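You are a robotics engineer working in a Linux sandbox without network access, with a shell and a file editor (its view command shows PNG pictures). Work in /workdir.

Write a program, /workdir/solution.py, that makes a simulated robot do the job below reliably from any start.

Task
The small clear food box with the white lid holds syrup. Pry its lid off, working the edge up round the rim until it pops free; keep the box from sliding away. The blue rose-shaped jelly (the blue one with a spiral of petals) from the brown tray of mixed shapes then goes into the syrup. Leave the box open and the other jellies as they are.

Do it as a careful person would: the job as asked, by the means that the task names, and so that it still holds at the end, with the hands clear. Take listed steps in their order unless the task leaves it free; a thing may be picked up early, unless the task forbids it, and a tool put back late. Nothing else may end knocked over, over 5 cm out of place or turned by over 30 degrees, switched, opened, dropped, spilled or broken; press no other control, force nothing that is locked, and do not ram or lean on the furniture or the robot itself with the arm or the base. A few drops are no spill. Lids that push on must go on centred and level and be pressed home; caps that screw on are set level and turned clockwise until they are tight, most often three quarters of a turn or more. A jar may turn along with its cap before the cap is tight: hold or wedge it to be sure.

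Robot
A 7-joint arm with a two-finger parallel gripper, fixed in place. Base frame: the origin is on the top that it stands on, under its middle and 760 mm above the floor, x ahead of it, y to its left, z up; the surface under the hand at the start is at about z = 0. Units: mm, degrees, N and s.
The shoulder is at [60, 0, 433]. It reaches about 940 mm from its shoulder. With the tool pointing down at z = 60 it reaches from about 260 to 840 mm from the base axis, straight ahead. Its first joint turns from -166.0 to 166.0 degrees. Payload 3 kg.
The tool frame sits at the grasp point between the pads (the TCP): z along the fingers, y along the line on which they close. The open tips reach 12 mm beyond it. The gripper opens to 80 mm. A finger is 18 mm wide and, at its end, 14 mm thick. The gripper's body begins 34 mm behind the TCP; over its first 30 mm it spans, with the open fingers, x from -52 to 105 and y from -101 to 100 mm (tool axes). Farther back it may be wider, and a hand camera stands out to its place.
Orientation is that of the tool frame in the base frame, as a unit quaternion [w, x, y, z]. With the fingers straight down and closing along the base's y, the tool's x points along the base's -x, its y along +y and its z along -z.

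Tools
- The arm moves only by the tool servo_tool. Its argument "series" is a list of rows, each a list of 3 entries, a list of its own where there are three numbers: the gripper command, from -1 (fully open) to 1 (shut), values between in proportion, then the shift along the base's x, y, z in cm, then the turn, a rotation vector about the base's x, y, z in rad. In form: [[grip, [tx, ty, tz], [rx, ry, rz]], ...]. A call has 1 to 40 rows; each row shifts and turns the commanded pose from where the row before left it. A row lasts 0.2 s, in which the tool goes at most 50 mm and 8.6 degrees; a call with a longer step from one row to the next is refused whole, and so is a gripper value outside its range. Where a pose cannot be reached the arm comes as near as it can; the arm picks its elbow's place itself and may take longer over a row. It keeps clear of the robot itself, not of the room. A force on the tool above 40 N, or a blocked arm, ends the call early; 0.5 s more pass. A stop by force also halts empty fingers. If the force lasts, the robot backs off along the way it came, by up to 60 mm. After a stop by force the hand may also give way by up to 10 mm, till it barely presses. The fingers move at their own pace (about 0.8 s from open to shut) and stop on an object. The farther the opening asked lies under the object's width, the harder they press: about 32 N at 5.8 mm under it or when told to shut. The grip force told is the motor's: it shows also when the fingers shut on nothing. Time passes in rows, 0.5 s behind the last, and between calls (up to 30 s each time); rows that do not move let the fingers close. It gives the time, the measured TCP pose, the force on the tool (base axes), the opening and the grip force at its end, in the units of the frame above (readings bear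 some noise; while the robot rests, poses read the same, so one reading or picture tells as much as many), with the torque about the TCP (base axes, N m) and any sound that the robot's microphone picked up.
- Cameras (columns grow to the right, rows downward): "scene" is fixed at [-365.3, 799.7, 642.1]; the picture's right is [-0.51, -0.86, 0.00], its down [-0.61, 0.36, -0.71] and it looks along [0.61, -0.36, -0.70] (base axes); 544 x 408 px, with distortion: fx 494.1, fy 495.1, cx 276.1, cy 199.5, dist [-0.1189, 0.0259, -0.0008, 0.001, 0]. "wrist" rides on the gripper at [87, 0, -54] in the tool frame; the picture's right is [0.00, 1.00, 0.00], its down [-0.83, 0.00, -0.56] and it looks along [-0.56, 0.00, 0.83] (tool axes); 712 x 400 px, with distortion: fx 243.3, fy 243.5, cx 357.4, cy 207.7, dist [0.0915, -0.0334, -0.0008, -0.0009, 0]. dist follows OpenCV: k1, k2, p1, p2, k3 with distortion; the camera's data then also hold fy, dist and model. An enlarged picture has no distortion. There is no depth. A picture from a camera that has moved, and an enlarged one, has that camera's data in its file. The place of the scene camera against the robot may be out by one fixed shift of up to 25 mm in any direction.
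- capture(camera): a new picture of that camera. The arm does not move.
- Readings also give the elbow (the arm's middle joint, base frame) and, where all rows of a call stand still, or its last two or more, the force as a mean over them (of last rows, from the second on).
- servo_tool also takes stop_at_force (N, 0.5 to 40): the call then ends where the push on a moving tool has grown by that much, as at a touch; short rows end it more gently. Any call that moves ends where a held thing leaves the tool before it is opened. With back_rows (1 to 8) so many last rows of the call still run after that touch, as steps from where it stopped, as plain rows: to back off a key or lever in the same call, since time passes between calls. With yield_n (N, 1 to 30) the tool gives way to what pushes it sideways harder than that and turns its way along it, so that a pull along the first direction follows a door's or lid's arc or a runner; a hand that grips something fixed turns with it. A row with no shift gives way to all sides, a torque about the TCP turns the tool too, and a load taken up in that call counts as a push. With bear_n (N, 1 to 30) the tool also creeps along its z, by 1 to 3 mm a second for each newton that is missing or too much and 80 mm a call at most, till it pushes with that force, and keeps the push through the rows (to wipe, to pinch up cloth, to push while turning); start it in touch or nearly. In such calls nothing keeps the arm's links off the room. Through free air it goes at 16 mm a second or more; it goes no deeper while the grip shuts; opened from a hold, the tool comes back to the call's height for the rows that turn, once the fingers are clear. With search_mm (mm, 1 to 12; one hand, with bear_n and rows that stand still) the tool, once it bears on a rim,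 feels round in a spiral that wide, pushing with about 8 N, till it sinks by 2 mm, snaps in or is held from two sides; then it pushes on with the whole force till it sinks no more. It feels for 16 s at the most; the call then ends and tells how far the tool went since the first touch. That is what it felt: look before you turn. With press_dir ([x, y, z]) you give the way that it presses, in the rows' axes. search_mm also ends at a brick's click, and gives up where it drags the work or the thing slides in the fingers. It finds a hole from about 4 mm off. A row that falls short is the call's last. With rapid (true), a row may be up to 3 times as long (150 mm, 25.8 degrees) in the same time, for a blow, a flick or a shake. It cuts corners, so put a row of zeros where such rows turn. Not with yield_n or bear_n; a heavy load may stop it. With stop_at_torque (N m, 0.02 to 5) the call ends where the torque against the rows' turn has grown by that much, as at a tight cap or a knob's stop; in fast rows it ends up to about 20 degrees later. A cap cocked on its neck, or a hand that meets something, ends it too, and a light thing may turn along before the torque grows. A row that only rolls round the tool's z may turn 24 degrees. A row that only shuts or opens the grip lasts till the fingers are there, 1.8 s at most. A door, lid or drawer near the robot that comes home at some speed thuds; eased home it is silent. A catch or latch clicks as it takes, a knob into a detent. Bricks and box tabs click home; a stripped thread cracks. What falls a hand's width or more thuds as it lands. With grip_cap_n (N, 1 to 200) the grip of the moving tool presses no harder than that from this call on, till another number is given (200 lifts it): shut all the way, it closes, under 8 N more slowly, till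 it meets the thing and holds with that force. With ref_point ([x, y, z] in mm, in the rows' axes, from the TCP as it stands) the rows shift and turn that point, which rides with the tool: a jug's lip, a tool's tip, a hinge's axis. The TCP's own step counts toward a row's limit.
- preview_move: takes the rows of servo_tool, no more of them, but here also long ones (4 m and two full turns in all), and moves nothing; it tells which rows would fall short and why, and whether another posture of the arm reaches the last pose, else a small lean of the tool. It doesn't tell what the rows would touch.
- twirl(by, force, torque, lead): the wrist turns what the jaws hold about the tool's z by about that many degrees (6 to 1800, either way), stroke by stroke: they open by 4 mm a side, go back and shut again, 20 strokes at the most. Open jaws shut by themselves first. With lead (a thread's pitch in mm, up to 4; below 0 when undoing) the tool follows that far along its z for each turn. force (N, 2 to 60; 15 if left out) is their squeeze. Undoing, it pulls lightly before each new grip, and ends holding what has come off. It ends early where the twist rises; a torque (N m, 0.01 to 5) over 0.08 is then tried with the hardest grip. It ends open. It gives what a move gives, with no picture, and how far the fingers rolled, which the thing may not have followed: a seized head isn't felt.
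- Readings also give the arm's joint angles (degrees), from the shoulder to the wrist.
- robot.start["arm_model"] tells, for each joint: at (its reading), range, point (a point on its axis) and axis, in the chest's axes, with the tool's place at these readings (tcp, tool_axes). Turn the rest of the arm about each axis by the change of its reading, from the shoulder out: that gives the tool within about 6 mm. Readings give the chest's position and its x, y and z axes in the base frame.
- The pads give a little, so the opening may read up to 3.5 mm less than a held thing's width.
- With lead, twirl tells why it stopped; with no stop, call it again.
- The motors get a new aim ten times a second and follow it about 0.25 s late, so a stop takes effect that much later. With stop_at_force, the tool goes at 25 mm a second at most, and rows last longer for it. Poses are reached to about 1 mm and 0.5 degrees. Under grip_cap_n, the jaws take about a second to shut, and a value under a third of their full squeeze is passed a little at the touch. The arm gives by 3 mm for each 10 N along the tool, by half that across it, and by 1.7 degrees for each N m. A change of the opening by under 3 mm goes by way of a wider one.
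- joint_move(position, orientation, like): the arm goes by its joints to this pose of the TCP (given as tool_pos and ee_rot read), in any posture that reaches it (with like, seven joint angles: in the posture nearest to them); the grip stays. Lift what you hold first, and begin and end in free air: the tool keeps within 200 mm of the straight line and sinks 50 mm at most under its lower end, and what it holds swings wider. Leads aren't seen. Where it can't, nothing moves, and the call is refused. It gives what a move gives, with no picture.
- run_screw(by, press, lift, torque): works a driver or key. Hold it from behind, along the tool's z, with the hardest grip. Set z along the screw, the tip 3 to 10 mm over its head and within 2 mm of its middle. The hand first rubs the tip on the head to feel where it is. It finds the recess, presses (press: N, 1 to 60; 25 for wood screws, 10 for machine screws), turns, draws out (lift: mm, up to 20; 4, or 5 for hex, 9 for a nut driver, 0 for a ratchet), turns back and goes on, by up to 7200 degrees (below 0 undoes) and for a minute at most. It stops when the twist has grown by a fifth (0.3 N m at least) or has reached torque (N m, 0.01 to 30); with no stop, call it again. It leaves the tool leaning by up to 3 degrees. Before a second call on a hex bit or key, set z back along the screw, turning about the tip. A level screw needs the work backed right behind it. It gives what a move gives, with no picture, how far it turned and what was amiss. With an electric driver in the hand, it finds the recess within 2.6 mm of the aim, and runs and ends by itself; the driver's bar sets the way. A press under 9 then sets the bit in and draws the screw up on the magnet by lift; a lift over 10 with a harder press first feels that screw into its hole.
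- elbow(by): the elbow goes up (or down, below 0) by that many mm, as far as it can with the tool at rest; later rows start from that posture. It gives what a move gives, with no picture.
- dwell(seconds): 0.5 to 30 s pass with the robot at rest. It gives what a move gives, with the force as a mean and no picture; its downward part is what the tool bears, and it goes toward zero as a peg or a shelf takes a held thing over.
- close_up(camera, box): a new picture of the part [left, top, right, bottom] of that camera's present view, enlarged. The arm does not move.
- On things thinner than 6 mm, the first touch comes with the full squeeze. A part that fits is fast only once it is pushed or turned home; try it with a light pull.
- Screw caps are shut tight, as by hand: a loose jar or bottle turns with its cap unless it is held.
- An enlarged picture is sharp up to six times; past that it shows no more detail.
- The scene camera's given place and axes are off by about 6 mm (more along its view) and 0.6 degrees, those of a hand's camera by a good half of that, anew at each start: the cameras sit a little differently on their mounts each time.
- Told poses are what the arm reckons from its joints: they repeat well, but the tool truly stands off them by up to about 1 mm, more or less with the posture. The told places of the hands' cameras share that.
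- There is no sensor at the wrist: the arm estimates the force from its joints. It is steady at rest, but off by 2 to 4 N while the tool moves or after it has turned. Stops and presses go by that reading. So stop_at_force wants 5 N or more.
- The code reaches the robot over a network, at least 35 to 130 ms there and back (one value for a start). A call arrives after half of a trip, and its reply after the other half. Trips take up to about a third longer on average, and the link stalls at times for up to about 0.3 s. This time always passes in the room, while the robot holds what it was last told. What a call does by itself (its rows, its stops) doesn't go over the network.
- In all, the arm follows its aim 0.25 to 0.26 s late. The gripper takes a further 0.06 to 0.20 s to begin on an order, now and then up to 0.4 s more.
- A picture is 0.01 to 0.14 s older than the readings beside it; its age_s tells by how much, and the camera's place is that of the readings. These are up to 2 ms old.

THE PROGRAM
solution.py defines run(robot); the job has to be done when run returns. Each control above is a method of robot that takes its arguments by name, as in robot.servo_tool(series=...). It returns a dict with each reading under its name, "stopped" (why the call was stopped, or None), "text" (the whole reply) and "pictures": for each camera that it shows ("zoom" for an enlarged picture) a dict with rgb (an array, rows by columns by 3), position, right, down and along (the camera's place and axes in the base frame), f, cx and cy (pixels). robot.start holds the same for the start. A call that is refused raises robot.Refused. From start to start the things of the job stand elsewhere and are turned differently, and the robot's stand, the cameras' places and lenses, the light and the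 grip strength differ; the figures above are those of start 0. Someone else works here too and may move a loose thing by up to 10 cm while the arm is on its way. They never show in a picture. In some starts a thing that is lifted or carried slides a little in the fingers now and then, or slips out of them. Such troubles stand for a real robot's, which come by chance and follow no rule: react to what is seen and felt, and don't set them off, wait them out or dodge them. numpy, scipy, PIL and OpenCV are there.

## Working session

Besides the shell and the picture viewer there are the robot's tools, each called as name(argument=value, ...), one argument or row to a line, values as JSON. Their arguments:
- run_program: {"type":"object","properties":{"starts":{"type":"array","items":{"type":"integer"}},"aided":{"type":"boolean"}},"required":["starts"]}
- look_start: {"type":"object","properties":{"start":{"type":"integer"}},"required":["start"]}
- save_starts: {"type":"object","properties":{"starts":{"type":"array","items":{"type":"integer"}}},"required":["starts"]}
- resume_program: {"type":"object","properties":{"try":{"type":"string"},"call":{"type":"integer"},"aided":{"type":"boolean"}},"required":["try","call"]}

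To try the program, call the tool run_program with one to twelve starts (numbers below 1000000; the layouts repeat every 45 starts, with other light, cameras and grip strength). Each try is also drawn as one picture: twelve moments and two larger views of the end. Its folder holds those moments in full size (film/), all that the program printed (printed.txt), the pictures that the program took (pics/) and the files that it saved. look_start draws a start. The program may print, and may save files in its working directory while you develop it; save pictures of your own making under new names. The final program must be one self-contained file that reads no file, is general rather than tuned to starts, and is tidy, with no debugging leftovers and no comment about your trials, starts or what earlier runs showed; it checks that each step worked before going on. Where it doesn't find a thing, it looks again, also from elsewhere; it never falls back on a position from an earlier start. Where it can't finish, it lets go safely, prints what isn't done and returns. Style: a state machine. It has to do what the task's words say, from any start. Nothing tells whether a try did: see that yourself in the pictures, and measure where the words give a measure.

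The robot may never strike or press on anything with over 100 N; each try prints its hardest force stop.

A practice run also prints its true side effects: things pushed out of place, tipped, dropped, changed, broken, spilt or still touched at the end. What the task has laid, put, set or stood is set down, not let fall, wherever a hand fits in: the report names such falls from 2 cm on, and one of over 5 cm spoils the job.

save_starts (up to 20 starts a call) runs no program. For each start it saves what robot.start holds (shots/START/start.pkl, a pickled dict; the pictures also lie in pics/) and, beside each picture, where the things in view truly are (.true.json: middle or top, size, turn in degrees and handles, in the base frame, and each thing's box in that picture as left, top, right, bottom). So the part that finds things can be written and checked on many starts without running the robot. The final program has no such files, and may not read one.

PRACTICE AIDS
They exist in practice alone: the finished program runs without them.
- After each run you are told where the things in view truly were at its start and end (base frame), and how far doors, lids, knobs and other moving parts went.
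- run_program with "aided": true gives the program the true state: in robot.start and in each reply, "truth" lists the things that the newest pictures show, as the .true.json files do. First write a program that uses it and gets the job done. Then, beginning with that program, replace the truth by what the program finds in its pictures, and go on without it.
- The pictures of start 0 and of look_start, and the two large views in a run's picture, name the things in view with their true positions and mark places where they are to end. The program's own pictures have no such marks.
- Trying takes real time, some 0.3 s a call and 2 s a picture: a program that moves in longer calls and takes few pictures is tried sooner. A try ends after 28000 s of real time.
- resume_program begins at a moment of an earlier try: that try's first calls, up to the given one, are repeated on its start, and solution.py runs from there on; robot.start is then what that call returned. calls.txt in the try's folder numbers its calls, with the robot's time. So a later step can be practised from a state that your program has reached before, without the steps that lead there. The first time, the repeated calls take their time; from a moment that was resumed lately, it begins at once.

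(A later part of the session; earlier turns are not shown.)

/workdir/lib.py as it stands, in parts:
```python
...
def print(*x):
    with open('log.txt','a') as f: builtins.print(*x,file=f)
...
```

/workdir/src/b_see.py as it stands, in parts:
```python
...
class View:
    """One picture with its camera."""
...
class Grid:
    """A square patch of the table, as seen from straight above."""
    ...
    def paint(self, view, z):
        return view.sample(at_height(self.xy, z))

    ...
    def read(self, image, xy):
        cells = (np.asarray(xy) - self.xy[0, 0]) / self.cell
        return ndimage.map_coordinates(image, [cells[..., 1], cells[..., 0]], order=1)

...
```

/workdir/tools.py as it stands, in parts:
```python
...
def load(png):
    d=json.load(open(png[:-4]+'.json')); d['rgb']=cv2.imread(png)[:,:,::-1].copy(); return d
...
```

```bash
cd /workdir && cat src/d_hand.py && cat dbg.py && cat e2.py && cat e3.py
```

```text
# ------------------------------------------------------------------ moving

class Blocked(Exception):
    """A move through free air did not arrive."""


class Hand:
    """Moves the tool, whose pose is kept as position, facing and lean.

    facing is the heading of the tool's camera side, counted on past a full turn as the wrist
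    winds up. lean is a level rotation vector that tips the tool away from straight down.
    """

    WRIST_REACH, WRIST_BACK, WRIST_SIDE = 704.0, 207.0, 88.0
    LEAST_TWIST, MOST_TWIST = -105.0, 185.0
    STILL = [0.0, 0.0, 0.0]

    def __init__(self, robot):
        self.robot = robot
        self.reading = robot.start
        self.sounds = []
        self.opening = 80.0
        self.shoulder = np.add(robot.start["chest position"], robot.start["arm_model"]["point"][0])
        self.adopt_measured_pose()

    @property
    def measured(self):
        return np.array(self.reading["tool_pos"], float)

    @property
    def width(self):
        return self.reading["gripper_width"]

    @staticmethod
    def attitude(facing, lean):
        down = Rotation.from_euler("xz", [180, facing], degrees=True)
        return Rotation.from_rotvec([*lean, 0], degrees=True) * down

    def adopt_measured_pose(self):
        w, x, y, z = self.reading["ee_rot"]
        tool = Rotation.from_quat([x, y, z, w])
        tip, _ = Rotation.align_vectors([tool.apply(UP)], [-UP])
        self.position = self.measured
        self.lean = tip.as_rotvec(degrees=True)[:2]
        wound = self.inward(self.position) - self.reading["joint angles"][6]
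        self.facing = wound + wrap(angle_of((tip.inv() * tool).apply([1, 0, 0])) - wound)

    def inward(self, position):
        """The facing that puts the camera on the robot's side, with the wrist not twisted."""
        return angle_of(position[:2] - self.shoulder[:2]) + 180

    def choose_facing(self, position, facing, period=360.0, near=None):
        """Of the facings that repeat with this period, the nearest that the wrist allows."""
        inward = self.inward(position)
        twists = wrap(facing - inward, period) + period * np.arange(-2, 3)
        excess = np.abs(twists - np.clip(twists, self.LEAST_TWIST, self.MOST_TWIST))
        wanted = 0.0 if near is None else near - inward
        return inward + twists[np.argmin(np.abs(twists - wanted) + 100 * excess)]

    def reaches(self, position, angle):
        """Whether the arm gets there with the fingers leaning outward by this angle."""
        cos, sin = heading(angle)
        out = distance(position[:2], self.shoulder[:2]) - self.WRIST_BACK * sin - self.WRIST_SIDE * cos
        up = position[2] - self.shoulder[2] + self.WRIST_BACK * cos - self.WRIST_SIDE * sin
        return np.hypot(out, up) <= self.WRIST_REACH

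    def least_lean(self, position):
        """The least outward lean that gets the tool there; infinite if none does."""
        return next((angle for angle in range(41) if self.reaches(position, angle)), np.inf)

    def outward(self, position, angle):
        return angle * heading(self.inward(position) + 90)

    def run(self, rows, **options):
        """Run the rows; tell whether they ran to their end."""
        for first in range(0, len(rows), 40):
            self.reading = self.robot.servo_tool(series=rows[first:first + 40], **options)
            for line in self.reading["text"].splitlines():
                if line.startswith("heard"):
                    self.sounds += line.replace(",", " ").split()[1:]
            if self.reading["stopped"]:
                return False
        return True

    def row(self, shift=STILL, turn=STILL):
        return [1 - self.opening / 40, [float(v) / 10 for v in shift], [float(v) for v in turn]]

    def move(self, position, facing=None, lean=None, speed=150.0, **options):
        """Go straight to this pose; tell whether the tool got there."""
        start = np.array([*self.position, self.facing, *self.lean])
        end = np.array([*position, self.facing if facing is None else facing,
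                        *(self.lean if lean is None else lean)])
        count = int(max(distance(start[:3], end[:3]) / (0.2 * speed), distance(start[3:], end[3:]) / 7.5)) + 1
        poses = np.linspace(start, end, count + 1)
        attitudes = [self.attitude(pose[3], pose[4:]) for pose in poses]
        rows = [self.row(poses[i + 1, :3] - poses[i, :3], (attitudes[i + 1] * attitudes[i].inv()).as_rotvec())
                for i in range(count)]
        if self.run(rows, **options) and distance(self.measured, position) < 5:
            self.position, self.facing, self.lean = end[:3], end[3], end[4:]
            return True
        self.adopt_measured_pose()
        return False

    def lower_to_touch(self, z, speed=10.0):
        """Go down until something is touched or z is reached; give the height reached."""
        self.move(at_height(self.position[:2], z), speed=speed, stop_at_force=5)
        return self.measured[2]

    def within_reach(self, position):
        """The nearest position that the arm reaches, and the lean it needs there."""
        position = np.array(position, float)
        while self.least_lean(position) > 35:
            position[:2] += 5 * heading(self.inward(position))
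        return position, self.outward(position, self.least_lean(position))

    def fly(self, position, facing=None, speed=150.0):
        """Go straight through free air."""
        position, lean = self.within_reach(position)
        if not self.move(position, facing, lean, speed):
            raise Blocked(self.reading["stopped"] or "the arm fell short of its aim")

    def swing(self, position, facing):
        """Go by the joints to a pose high over the table, ending with the elbow up."""
        position, lean = self.within_reach(position)
        x, y, z, w = self.attitude(facing, lean).as_quat().tolist()
        inward = self.inward(position)
        elbow_up = [inward - 180, 25.0, 0.0, 105.0, 0.0, 50.0, float(inward - facing)]
        self.reading = self.robot.joint_move(position=position.tolist(), orientation=[w, x, y, z], like=elbow_up)
        self.adopt_measured_pose()
        if self.reading["stopped"]:
            raise Blocked(self.reading["stopped"])

    def grip(self, opening, force=200):
        self.opening = opening
        if not self.run([self.row()] * 3, grip_cap_n=force):
            self.adopt_measured_pose()

    def look(self, camera="wrist"):
        return View(self.robot.capture(camera=camera)["pictures"][camera])

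    def look_closer(self, view, point, radius):
        """An enlarged picture round this point of the wrist camera's present view."""
        rim = point + radius * at_height([heading(a) for a in range(0, 360, 30)], 0.0)
        pixels, _ = view.project(rim)
        low = np.clip(pixels.min(axis=0), 0, view.size - 21)
        high = np.clip(pixels.max(axis=0), low + 20, view.size - 1)
        reply = self.robot.close_up(camera="wrist", box=[int(v) for v in (*low, *high)])
        return View(reply["pictures"]["zoom"])


import builtins, pickle
np.set_printoptions(precision=1, suppress=True, linewidth=200)
def log(*x):
    with open('log.txt','a') as f: builtins.print(*x,file=f)
KEYS=('clock','tool_pos','ee_rot','contact_force','ft_torque','gripper_','joint angles','elbow','joints allow','chest','mean force')
def things(r,name): return [t for t in r.get('truth') or [] if t['name']==name]
def st(h,tag='',names=('food box','lid')):
    r=h.reading; o=[]
    for n in names:
        for t in things(r,n)[:1]: o.append(f"{n[-3:]} {t['centre']} {t.get('yaw','')} t{t.get('tilt','')} z{t.get('foot_top_z',t.get('top_z'))}")
    log(tag,r['clock'],h.measured,'lean',round(np.linalg.norm(h.lean)),'Fz',r['contact_force'][2],'w',h.width,'|',' | '.join(o).replace('.0','').replace(', ',','),[l[:60] for l in r['text'].split('\n') if not l.startswith(KEYS)] or '')
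_run=Hand.run
def _run2(self,rows,**k):
    ok=_run(self,rows,**k); r=self.reading
    ex=[l for l in r['text'].split('\n') if not l.startswith(KEYS)]
    with open('moves.txt','a') as f: builtins.print(r['clock'],r['tool_pos'],np.round(r['joint angles']).astype(int),r['contact_force'],r['gripper_width'],r['gripper_force'],ex or '',file=f)
    return ok
Hand.run=_run2
def run(robot):
    h=Hand(robot); V={}
    b=things(robot.start,'food box')[0]; j=np.array(things(robot.start,'rose jelly')[0]['centre'][:2])
    c=np.array(b['centre'][:2]); f=h.choose_facing(c,b['yaw'],180); lid=Oblong(c,f+180)
    h.swing(at_height(lid.point(-90,0),330),f); st(h,'wide'); h.look()
    h.fly(at_height(lid.point(-40,0),170),f); st(h,'close'); h.look()
    along=0 if h.least_lean(at_height(c,76))==0 else -42
    side=1 if abs(c[0]-50)>1 else -1
    side=1
    e=lid.point(along,side*43.5); h.opening=32
    lean=h.outward(e,h.least_lean(at_height(e,74)))
    h.move(at_height(e,95),f,lean); h.look()
    h.lower_to_touch(70); st(h,'touch'); h.grip(0); st(h,'grip')
    p0=h.position.copy()
    for k in range(8):
        d=heading(lid.yaw+side*(150-40*k)); span=np.abs(lid.axes@d)@[65,30]
        tilt=np.degrees((1.5+0.7*k)/(2*span))*np.array([d[1],-d[0]])
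        foot=at_height(c-span*d,0.)
        h.move(foot+Rotation.from_rotvec([*tilt,0],degrees=True).apply(p0-foot)+0.6*k*UP,lean=lean+tilt,speed=4); st(h,f'pry{k}')
        if 'pop' in h.sounds: break
    h.move(p0+15*UP,lean=lean,speed=15); st(h,'up')
    e2=e+side*108*lid.axes[1]
    h.move(at_height(e2,h.position[2]),speed=50); st(h,'side')
    if np.linalg.norm(lean)>0: e2=e2-40*lid.axes[0]; h.move(at_height(e2,h.position[2]),speed=50)
    h.move(at_height(e2,50),speed=40); h.lower_to_touch(22); st(h,'down'); h.grip(32); st(h)
    h.move(at_height(e2,120))
    h.opening=80
    h.fly(at_height(lid.point(-40,0),170),f); h.look()
    fj=h.inward(j)
    h.swing(at_height(j+40*heading(fj),300),fj); h.look()
    for ff in (fj-60,fj+120):
        h.fly(at_height(j-35*heading(ff),160),ff); v=h.look(); h.look_closer(v,at_height(j,24),62); st(h,'rose',())
    g=h.choose_facing(j,b['yaw']+132.3,180,near=h.facing); h.opening=45
    h.fly(at_height(j,55),g); h.look()
    h.lower_to_touch(20); st(h,'jtouch',('rose jelly',))
    h.move(h.position+0.5*UP)
    h.grip(0,3); st(h,'jgrip',('rose jelly',))
    h.move(at_height(j,100),speed=30); st(h,'jup',('rose jelly',)); h.look()
    g=h.choose_facing(c,lid.yaw+90,180,near=h.facing)
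    e=lid.point(0 if along==0 else -15,0)
    h.fly(at_height(e,115),g,speed=100); h.look(); st(h,'over',('rose jelly','food box'))
    ang=min(35,h.least_lean(at_height(e,66))); z=64-34/heading(ang)[0]+66*np.tan(np.radians(ang))
    h.move(at_height(e,105),lean=h.outward(e,ang))
    h.lower_to_touch(max(z,34),20); st(h,'in',('rose jelly','food box')); h.look('scene')
    h.grip(43); st(h,'open',('rose jelly','food box'))
    h.move(at_height(e,120),speed=30); st(h,'out',('rose jelly','food box'));v=h.look(); h.look_closer(v,at_height(c,30),85)

_look=Hand.look
TR=[]
def _look2(self,camera='wrist'):
    r=self.robot.capture(camera=camera); TR.append(r['truth']); pickle.dump(TR,open('truth.pkl','wb')); return View(r['pictures'][camera])
Hand.look=_look2
def run(robot):
    h=Hand(robot)
    b=things(robot.start,'food box')[0]; j=np.array(things(robot.start,'rose jelly')[0]['centre'][:2])
    log(robot.start['joint angles'],robot.start['elbow'])
    if robot.start['elbow'][2]<700:
        h.fly(h.position,h.facing+60); log(h.reading['joint angles'],h.reading['elbow'])
        r=robot.elbow(by=150); log(r['text']); h.reading=r; h.adopt_measured_pose()
    fj=h.inward(j)
    h.swing(at_height(j+40*heading(fj),300),fj); h.look(); log(h.reading['joint angles'],h.reading['elbow'])
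    N=('rose jelly',)
    g=h.choose_facing(j,b['yaw']+132.3,180,near=h.facing); h.opening=45
    h.fly(at_height(j,55),g); h.look()
    h.lower_to_touch(30.5); st(h,'jtouch',N)
    h.grip(33,3); st(h,'jgrip',N)
    j2=j+20*heading(b['yaw']+188)
    h.move(at_height(j2,31.5),speed=15); st(h,'slid',N)
    h.grip(45); st(h,'open',N)
    h.fly(at_height(j2,50),speed=40); st(h,'up',N)
    j2=np.array(things(h.reading,'rose jelly')[0]['centre'][:2])
    g=h.choose_facing(j,b['yaw']+90,180,near=h.facing); h.opening=49
    h.fly(at_height(j2,50),g); h.look()
    h.lower_to_touch(18); st(h,'jtouch',N)
    h.grip(0,3); st(h,'jgrip',N)
    h.move(at_height(j2,100),speed=30); st(h,'jup',N); h.look()
    c=np.array(b['centre'][:2])
    for k in range(1,4):
        if not h.move(at_height(j2+(c-j2)*k/4,100),speed=100): st(h,'lost',N); break
        st(h,'carry',N)
    h.look()
    h.move(at_height(j2,100),speed=100); st(h,'back',N)
    h.move(at_height(j2,20),speed=40); st(h,'down',N)
    for f in (5,8,12):
        h.grip(0,f); st(h,f'f{f}',N)
    h.grip(49); h.fly(at_height(j2,100)); h.look()
```

```bash
cd /workdir && cat tools.py t_lid.py t_plan.py mont.py show.sh; ls runs; ls runs/013_start3 runs/013_start3/pics
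```

```text
import json,glob,pickle,time,sys,os
import cv2,numpy as np
np.set_printoptions(precision=1, suppress=True, linewidth=200)
def load(png):
    d=json.load(open(png[:-4]+'.json')); d['rgb']=cv2.imread(png)[:,:,::-1].copy(); return d
def ray(d,u,v):
    K=np.array([[d['f'],0,d['cx']],[0,d.get('fy',d['f']),d['cy']],[0,0,1]])
    x,y=cv2.undistortPoints(np.array([[[u,v]]],float),K,np.array(d.get('dist',[0]*5),float))[0,0]
    r=x*np.array(d['right'])+y*np.array(d['down'])+np.array(d['along']); return np.array(d['position']),r/np.linalg.norm(r)
def tri(rays):
    A=sum(np.eye(3)-np.outer(r,r) for o,r in rays); b=sum((np.eye(3)-np.outer(r,r))@o for o,r in rays); return np.linalg.solve(A,b)
def onz(d,u,v,z):
    o,r=ray(d,u,v); return o+r*(z-o[2])/r[2]
import pickle,json,glob,time,sys
exec(open('src/a_head.py').read()+open('src/b_see.py').read())
G=whole_table()
for i in sorted(int(p.split('/')[1]) for p in glob.glob('shots/*')):
    s=pickle.load(open(f'shots/{i}/start.pkl','rb'))
    t=json.load(open(f'shots/{i}/pics/000_scene.true.json'))['things'][0]
    o=[]
    for c in('scene','wrist'):
        t0=time.time(); L=find_lids(View(s['pictures'][c]),G)
        o.append(c[0]+' '+' '.join(f"[e{distance(l.centre,t['centre'][:2]):.0f} y{wrap(l.yaw-t['yaw'],180):.0f} r{l.rise:.0f} s{l.score:.2f}]" for l in L))
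    print(i,' | '.join(o),f'{time.time()-t0:.1f}s', np.round(np.array(s['chest position'])+s['arm_model']['point'][0]) if i%10==0 else '')
exec(open('tools.py').read())
from scipy.spatial.transform import Rotation as Rot
from scipy.optimize import minimize
s=pickle.load(open('shots/0/start.pkl','rb')); M=s['arm_model']; ch=np.array(s['chest position'])
P=np.array(M['point']);A=np.array(M['axis']);at=np.array(M['at']);tcp=np.array(M['tcp']);T=np.array(M['tool_axes']); rng=np.array(M['range'])
def seg(a,b,n): return list(np.linspace(a,b,n))
f0=P[4]-384*A[4]
tool=lambda x,y,z: tcp+np.array([x,y,z])@T
links={1:[(p,65) for p in seg(P[1],P[2],4)[1:]],2:[(P[3],90)],3:[(p,65) for p in seg(f0,P[4],6)],5:[(P[5],85),(tool(0,0,-207),65),(tool(0,0,-260),50),(tool(0,0,-130),50)],
 6:[(tool(0,y,-60),45) for y in(-70,0,70)]+[(tool(87,0,-54),35),(tool(0,45,0),20),(tool(0,-45,0),20),(tool(0,0,0),1)]}
def fk(Q):
    Q=np.atleast_2d(Q); n=len(Q); R=np.tile(np.eye(3),(n,1,1)); t=np.zeros((n,3)); out=[];rad=[];idx=[]
    for i in range(7):
        Ri=Rot.from_rotvec(np.radians(Q[:,i]-at[i])[:,None]*A[i]).as_matrix()
        t=t+np.einsum('nij,nj->ni',R,P[i]-Ri@P[i]); R=R@Ri
        for p,r in links.get(i,[]): out.append(R@p+t+ch); rad.append(r); idx.append(i)
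    return np.stack(out,1),np.array(rad),np.array(idx),R@T.T
def clear(Q):
    X,r,idx,_=fk(Q)
    mast=np.sqrt((X[...,0]+160)**2+(X[...,1]-168)**2+np.maximum(0,X[...,2]-1020)**2)-25-r
    cam=np.linalg.norm(X-[-130,220,950],axis=-1)-80-r
    col=np.sqrt((X[...,0]-60)**2+X[...,1]**2+np.maximum(0,X[...,2]-433)**2)-120-r
    selfc=np.linalg.norm(X[:,idx==6][:,:,None]-X[:,:8][:,None],axis=-1)-r[idx==6][:,None]-r[:8]
    return np.minimum(mast,cam).min(1),np.minimum(col[:,idx>=5].min(1),selfc.min((1,2))+40),X
if __name__=='__main__':
    starts=[np.array(pickle.load(open(f'shots/{i}/start.pkl','rb'))['joint angles']) for i in(6,14)]
    print(clear(starts)[0],fk(starts)[0][:,-1])
    goal=np.array([75,15,0,115,0,50,0.])
    def path(W,s0,n=12):
        K=[s0,*W,goal]; return np.vstack([np.linspace(K[i],K[i+1],n,endpoint=False) for i in range(len(K)-1)]+[goal]),np.array(K)
    def cost(x):
        W=x.reshape(-1,7); Q,K=path(W,starts[0]); m,c,X=clear(Q)
        need=np.minimum(60,m[0]+12*np.arange(len(Q)))
        return (np.diff(K,axis=0)**2*[1,1,1,1,.3,.3,.1]).sum()/300+(np.diff(X[:,-1],axis=0)**2).sum()/2000+(np.maximum(0,need-m)**2).sum()/5+(np.maximum(0,60-c)**2).sum()/5+(np.maximum(0,330-X[:,-1,2])**2).sum()/50+(np.maximum(0,-400-X[...,0])**2).sum()/50+(np.maximum(0,X[...,2]-1100)**2).sum()/50
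    best=[]
    R=np.random.default_rng(0)
    inits=[[[12,0,140,100,0,80,60],[12,50,140,100,0,60,40],[30,40,60,100,0,60,20]],[[60,-40,90,100,20,100,60],[130,-45,30,100,0,120,20],[110,-45,0,100,0,120,0]],[[12,-20,120,60,20,120,60],[30,10,90,30,0,150,20],[50,15,40,60,0,110,0]]]
    for k in range(6):
        x0=np.array(inits[k%3],float)+R.normal(0,10*(k>2),(3,7))
        r=minimize(cost,x0.ravel(),method='L-BFGS-B',bounds=[(a+10,b-10) for a,b in rng]*3,options=dict(maxiter=300))
        W=r.x.reshape(-1,7); Q,K=path(W,starts[0]); m,c,X=clear(Q)
        print(round(r.fun),np.round(W).astype(int).tolist(),'tcp',np.round(fk(W)[0][:,-1]).tolist(),m[6:].min().round(),c.min().round(),X.min((0,1)),X.max((0,1)))
import sys,cv2,numpy as np
def mont(files,out,cols=3,scale=1):
    ims=[cv2.imread(f) for f in files]
    h=max(i.shape[0] for i in ims);w=max(i.shape[1] for i in ims)
    rows=(len(ims)+cols-1)//cols
    M=np.zeros((rows*h,cols*w,3),np.uint8)
    for k,i in enumerate(ims):
        M[k//cols*h:k//cols*h+i.shape[0],k%cols*w:k%cols*w+i.shape[1]]=i
        cv2.putText(M,files[k][-28:],(k%cols*w+3,k//cols*h+14),0,0.45,(0,255,255),1)
    if scale!=1: M=cv2.resize(M,None,fx=scale,fy=scale,interpolation=cv2.INTER_AREA if scale<1 else cv2.INTER_CUBIC)
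    cv2.imwrite(out,M)
if __name__=="__main__":
    mont(sys.argv[4:],sys.argv[1],int(sys.argv[2]),float(sys.argv[3]))
# usage: show.sh nruns cols scale
F=""
for d in $(ls -d runs/* | tail -${1:-1}); do echo $d; cat $d/log.txt; F="$F $(ls $d/pics/*.png | tail -n +3)"; done; [ -n "${F// /}" ] && python3 mont.py v/a.png ${2:-3} ${3:-0.8} $F; true
003_start0
004_start0
005_start13
006_start0
007_start0
008_start0
008_start1
008_start2
009_start2
010_start2
011_start21
011_start6
012_start6
013_start17
013_start23
013_start3
013_start5
013_start6
013_start8
014_start3
014_start5
014_start6
014_start8
015_start6
016_start23
runs/013_start3:
calls.txt
film
film.png
log.txt
moves.txt
pics
printed.txt
solution.py
truth.pkl

runs/013_start3/pics:
000_scene.json
000_scene.png
000_wrist.json
000_wrist.png
002_wrist.json
002_wrist.png
004_wrist.json
004_wrist.png
007_wrist.json
007_wrist.png
024_wrist.json
024_wrist.png
027_wrist.json
027_wrist.png
029_wrist.json
029_wrist.png
030_zoom.json
030_zoom.png
033_wrist.json
033_wrist.png
034_zoom.json
034_zoom.png
036_wrist.json
036_wrist.png
042_wrist.json
042_wrist.png
045_wrist.json
045_wrist.png
048_scene.json
048_scene.png
051_wrist.json
051_wrist.png
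052_zoom.json
052_zoom.png
```

```bash
cd /workdir && python3 mont.py v/a.png 3 0.8 $(ls runs/013_start3/pics/*.png) && cat runs/013_start3/log.txt && cat runs/013_start3/printed.txt | tail -5; nproc; free -g
```

```text
wide 2.9 [615.5 543.8 329.9] lean 0 Fz -1.3 w 80.0 | box [679,608,30] -135 t0 z[0,61] | lid [679,608,59] -135 t0 z[51,68] 
close 4.9 [651.  580.6 170.3] lean 12 Fz -1.4 w 80.0 | box [679,608,30] -135 t0 z[0,61] | lid [679,608,59] -135 t0 z[51,68] 
touch 8.9 [618.4 610.5  78.8] lean 19 Fz 1.7 w 31.8 | box [679,608,30] -135 t0 z[0,61] | lid [679,608,59] -135 t0 z[51,68] ['stopped in row 11: the force on the tool changed by as much ']
grip 10.5 [618.6 610.3  78.9] lean 19 Fz 0.9 w 10.8 | box [678,608,30] -136 t0 z[0,61] | lid [678,608,59] -136 t0 z[51,68] 
pry0 11.4 [619.2 609.8  79.6] lean 18 Fz -1.2 w 10.8 | box [679,608,31] -135 t0 z[0,61] | lid [679,608,60] -135 t0 z[51,68] 
pry1 12.6 [620.2 607.9  80.5] lean 19 Fz -2.4 w 10.8 | box [679,608,31] -135 t1 z[0,62] | lid [680,607,60] -135 t1 z[51,70] 
pry2 13.5 [619.6 608.1  82. ] lean 20 Fz 0.3 w 10.8 | box [679,608,30] -135 t0 z[0,61] | lid [679,608,62] -135 t2 z[51,73] ['heard: pop']
up 14.8 [618.4 609.6  94.1] lean 19 Fz 0.1 w 10.8 | box [679,608,30] -135 t0 z[0,61] | lid [678,608,75] -135 t1 z[66,85] 
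side 17.6 [543.1 684.4  94.3] lean 19 Fz 0.0 w 10.8 | box [679,608,30] -135 t0 z[0,61] | lid [603,683,76] -135 t1 z[66,85] 
down 23.6 [514.3 656.7  35.9] lean 19 Fz 2.1 w 10.8 | box [679,608,30] -135 t0 z[0,61] | lid [574,655,14] -135 t3 z[1,27] ['stopped in row 10: the force on the tool changed by as much ']
 25.2 [514.4 656.7  35.9] lean 19 Fz 2.3 w 31.8 | box [679,608,30] -135 t0 z[0,61] | lid [576,654,13] -133 t3 z[0,27] 
rose 33.2 [681.7 197.  160.8] lean 0 Fz 1.4 w 79.8 |  
rose 38.7 [628.3 241.9 160. ] lean 0 Fz 1.5 w 79.8 |  
jtouch 44.1 [656.  220.6  29.4] lean 0 Fz 1.6 w 44.5 | lly [654,219,13]  t z27 ['stopped in row 15: the force on the tool changed by as much ']
jgrip 47.0 [655.7 219.8  29.7] lean 0 Fz 2.7 w 33.8 | lly [654,219,13]  t z28 
jup 49.0 [654.5 219.8  62. ] lean 0 Fz 1.0 w 18.0 | lly [658,218,13]  t z27 ['stopped in row 7: the held thing left the tool; the commande']
over 53.6 [667.7 597.2 115. ] lean 26 Fz 0.7 w 0.0 | lly [658,218,13]  t z27 | box [679,608,30] -135 t0 z[0,61] 
in 57.3 [668.5 596.8  69.1] lean 35 Fz 1.0 w 0.0 | lly [658,218,13]  t z27 | box [679,608,30] -135 t0 z[0,61] 
open 58.9 [668.6 596.7  69. ] lean 35 Fz 0.9 w 43.0 | lly [658,218,13]  t z27 | box [679,608,30] -135 t0 z[0,61] 
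out 61.3 [668.5 597.2 120.2] lean 35 Fz -0.6 w 43.0 | lly [658,218,13]  t z27 | box [679,608,30] -135 t0 z[0,61] 
2
               total        used        free      shared  buff/cache   available
Mem:               3           0           3           0           0           3
Swap:              0           0           0
```

View /workdir/v/a.png

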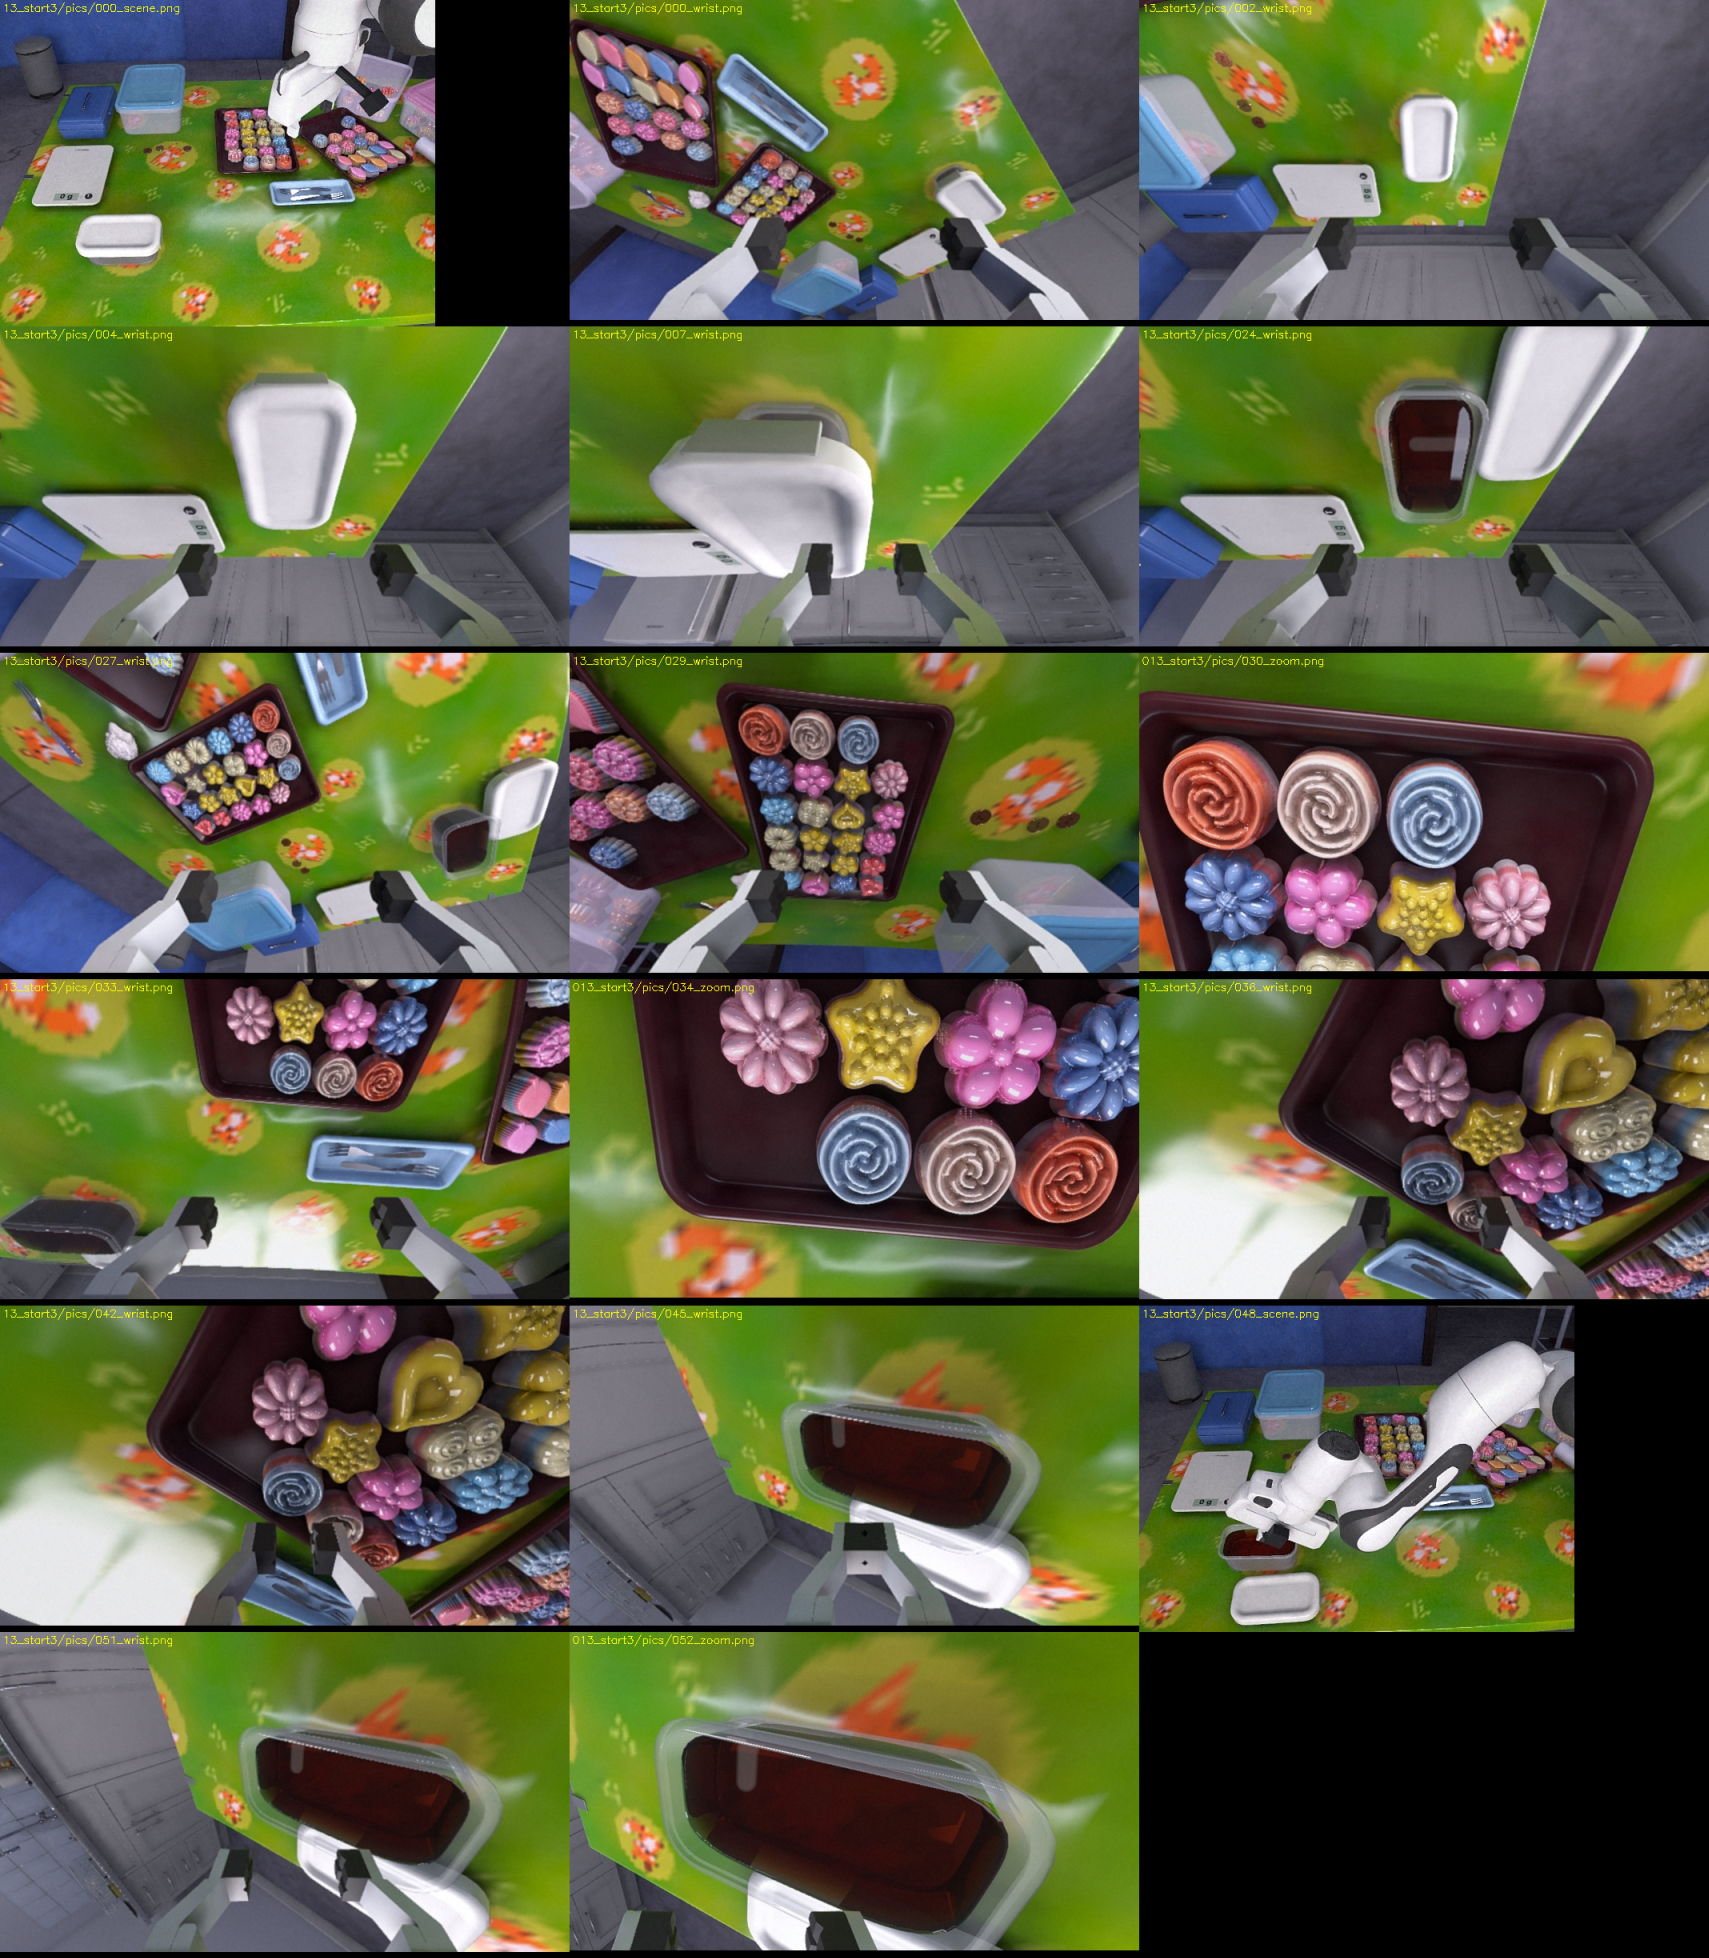

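View /workdir/start0/pics/000_scene.png

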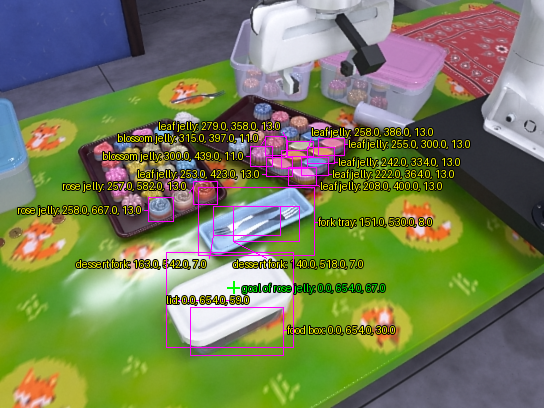

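```bash
cd /workdir && python3 mont.py v/a.png 5 0.7 $(for i in $(seq 0 29); do echo shots/$i/pics/000_scene.png; done); python3 - <<'E'
import json,numpy as np
for i in range(30):
    T=[]
    for c in ('scene','wrist'):
        T+=json.load(open(f'shots/{i}/pics/000_{c}.true.json'))['things']
    b=[t for t in T if t['name']=='food box'][0]; r=[t for t in T if t['name']=='rose jelly'][0]
    a=np.radians(b['yaw']); R=np.array([[np.cos(a),np.sin(a)],[-np.sin(a),np.cos(a)]])
    print(i,b['centre'],b['yaw'],r['centre'],np.round(R@(np.array(r['centre'][:2])-b['centre'][:2])), round(np.hypot(b['centre'][0]-60,b['centre'][1])), round(np.hypot(r['centre'][0]-60,r['centre'][1])))
E
```

```text
0 [0.0, 654.0, 30.0] -90.0 [258.0, 667.0, 13.0] [-13. 258.] 657 696
1 [50.0, 615.0, 30.0] -90.0 [308.0, 667.0, 13.0] [-52. 258.] 615 712
2 [77.0, 680.0, 30.0] -90.0 [258.0, 567.0, 13.0] [113. 181.] 680 601
3 [679.0, 608.0, 30.0] -135.0 [654.0, 219.0, 13.0] [293. 257.] 868 633
4 [50.0, 694.0, 30.0] -90.0 [308.0, 617.0, 13.0] [ 77. 258.] 694 665
5 [0.0, 780.0, 30.0] -90.0 [258.0, 467.0, 13.0] [313. 258.] 782 507
6 [50.0, 552.0, 30.0] -90.0 [308.0, 617.0, 13.0] [-65. 258.] 552 665
7 [912.0, -50.0, 30.0] 180.0 [617.0, -308.0, 13.0] [295. 258.] 853 636
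8 [422.0, 540.0, 30.0] -135.0 [618.0, 183.0, 13.0] [114. 391.] 650 587
9 [667.0, 597.0, 30.0] -135.0 [689.0, 254.0, 13.0] [227. 258.] 851 678
10 [0.0, 673.0, 30.0] -90.0 [258.0, 617.0, 13.0] [ 56. 258.] 676 648
11 [50.0, 605.0, 30.0] -90.0 [308.0, 617.0, 13.0] [-12. 258.] 605 665
12 [649.0, 579.0, 30.0] -135.0 [689.0, 254.0, 13.0] [202. 258.] 826 678
13 [50.0, 851.0, 30.0] -90.0 [308.0, 667.0, 13.0] [184. 258.] 851 712
14 [50.0, 538.0, 30.0] -90.0 [308.0, 617.0, 13.0] [-79. 258.] 538 665
15 [429.0, 603.0, 30.0] -135.0 [618.0, 254.0, 13.0] [113. 380.] 707 613
16 [115.0, 730.0, 30.0] -90.0 [308.0, 617.0, 13.0] [113. 193.] 732 665
17 [540.0, 540.0, 30.0] -135.0 [512.0, 148.0, 13.0] [297. 257.] 722 476
18 [497.0, 535.0, 30.0] -135.0 [654.0, 219.0, 13.0] [112. 334.] 691 633
19 [50.0, 602.0, 30.0] -90.0 [308.0, 617.0, 13.0] [-15. 258.] 602 665
20 [96.0, 730.0, 30.0] -90.0 [308.0, 617.0, 13.0] [113. 212.] 731 665
21 [925.0, -50.0, 30.0] 180.0 [617.0, -308.0, 13.0] [308. 258.] 866 636
22 [0.0, 544.0, 30.0] -90.0 [258.0, 617.0, 13.0] [-73. 258.] 547 648
23 [91.0, 780.0, 30.0] -90.0 [258.0, 667.0, 13.0] [113. 167.] 781 696
24 [50.0, 646.0, 30.0] -90.0 [308.0, 567.0, 13.0] [ 79. 258.] 646 619
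25 [432.0, 600.0, 30.0] -135.0 [618.0, 254.0, 13.0] [113. 376.] 706 613
26 [0.0, 563.0, 30.0] -90.0 [258.0, 567.0, 13.0] [ -4. 258.] 566 601
27 [469.0, 563.0, 30.0] -135.0 [654.0, 219.0, 13.0] [112. 374.] 696 633
28 [6.0, 680.0, 30.0] -90.0 [308.0, 567.0, 13.0] [113. 302.] 682 619
29 [633.0, 633.0, 30.0] -135.0 [654.0, 289.0, 13.0] [228. 258.] 854 661
```

View /workdir/v/a.png

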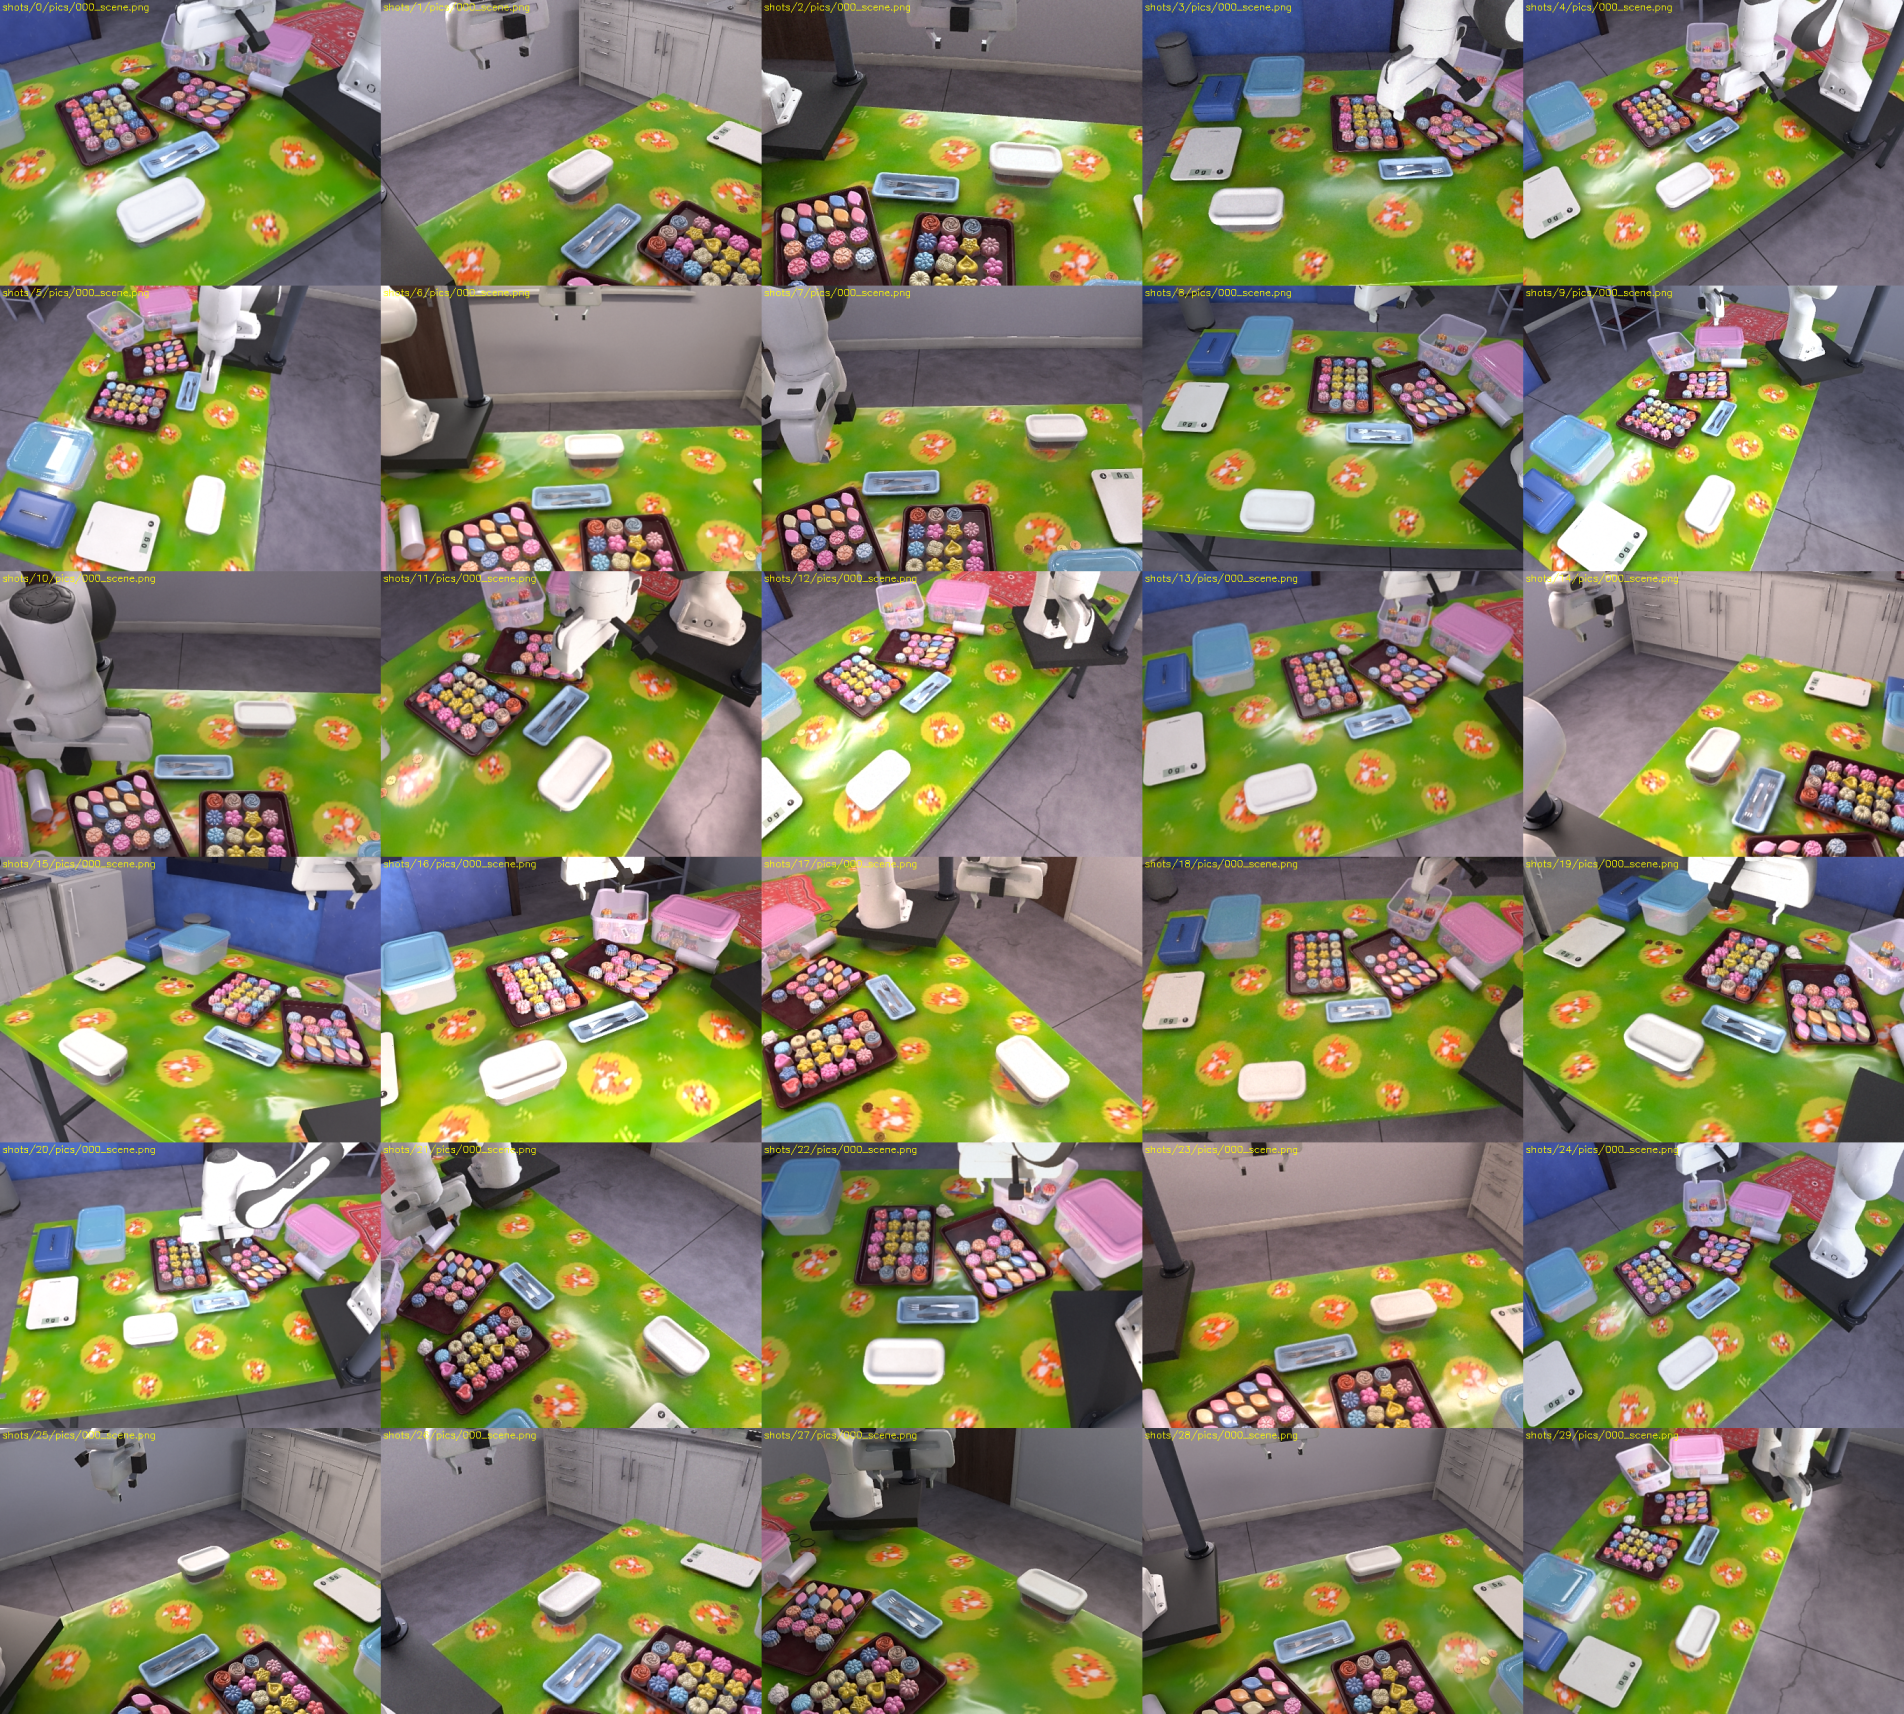

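```bash
cd /workdir && cat > t_top.py <<'E'
exec(open('tools.py').read())
exec(open('src/a_head.py').read()+open('src/b_see.py').read())
ims=[]
for r in ['011_start21','013_start3','013_start5','013_start8','013_start17','013_start23']:
    T=pickle.load(open(f'runs/{r}/truth.pkl','rb'))
    j=[t for TT in T for t in TT if t['name']=='rose jelly'][0]['centre']
    i=int(r.split('start')[1])
    TT=json.load(open(f'shots/{i}/pics/000_scene.true.json'))['things']
    j=[t for t in TT if t['name']=='rose jelly'][0]['centre']
    Z=sorted(glob.glob(f'runs/{r}/pics/*zoom.png'))[:2]
    g=Grid(np.array(j[:2]),80,0.5)
    for z in Z:
        v=View(load(z)); c,s=g.paint(v,24.); print(r,z[-12:],v.size,v.focal,v.eye-j)
        c=c.astype(np.uint8)[:,:,::-1].copy(); cv2.circle(c,(160,160),38,(0,255,0),1); ims.append(c)
cv2.imwrite('v/a.png',np.vstack([np.hstack(ims[k:k+4]) for k in range(0,12,4)]))
E
python3 t_top.py
```

```text
Traceback (most recent call last):
  File "/workdir/t_top.py", line 5, in <module>
    T=pickle.load(open(f'runs/{r}/truth.pkl','rb'))
                  ~~~~^^^^^^^^^^^^^^^^^^^^^^^^^^^^
FileNotFoundError: [Errno 2] No such file or directory: 'runs/011_start21/truth.pkl'
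```

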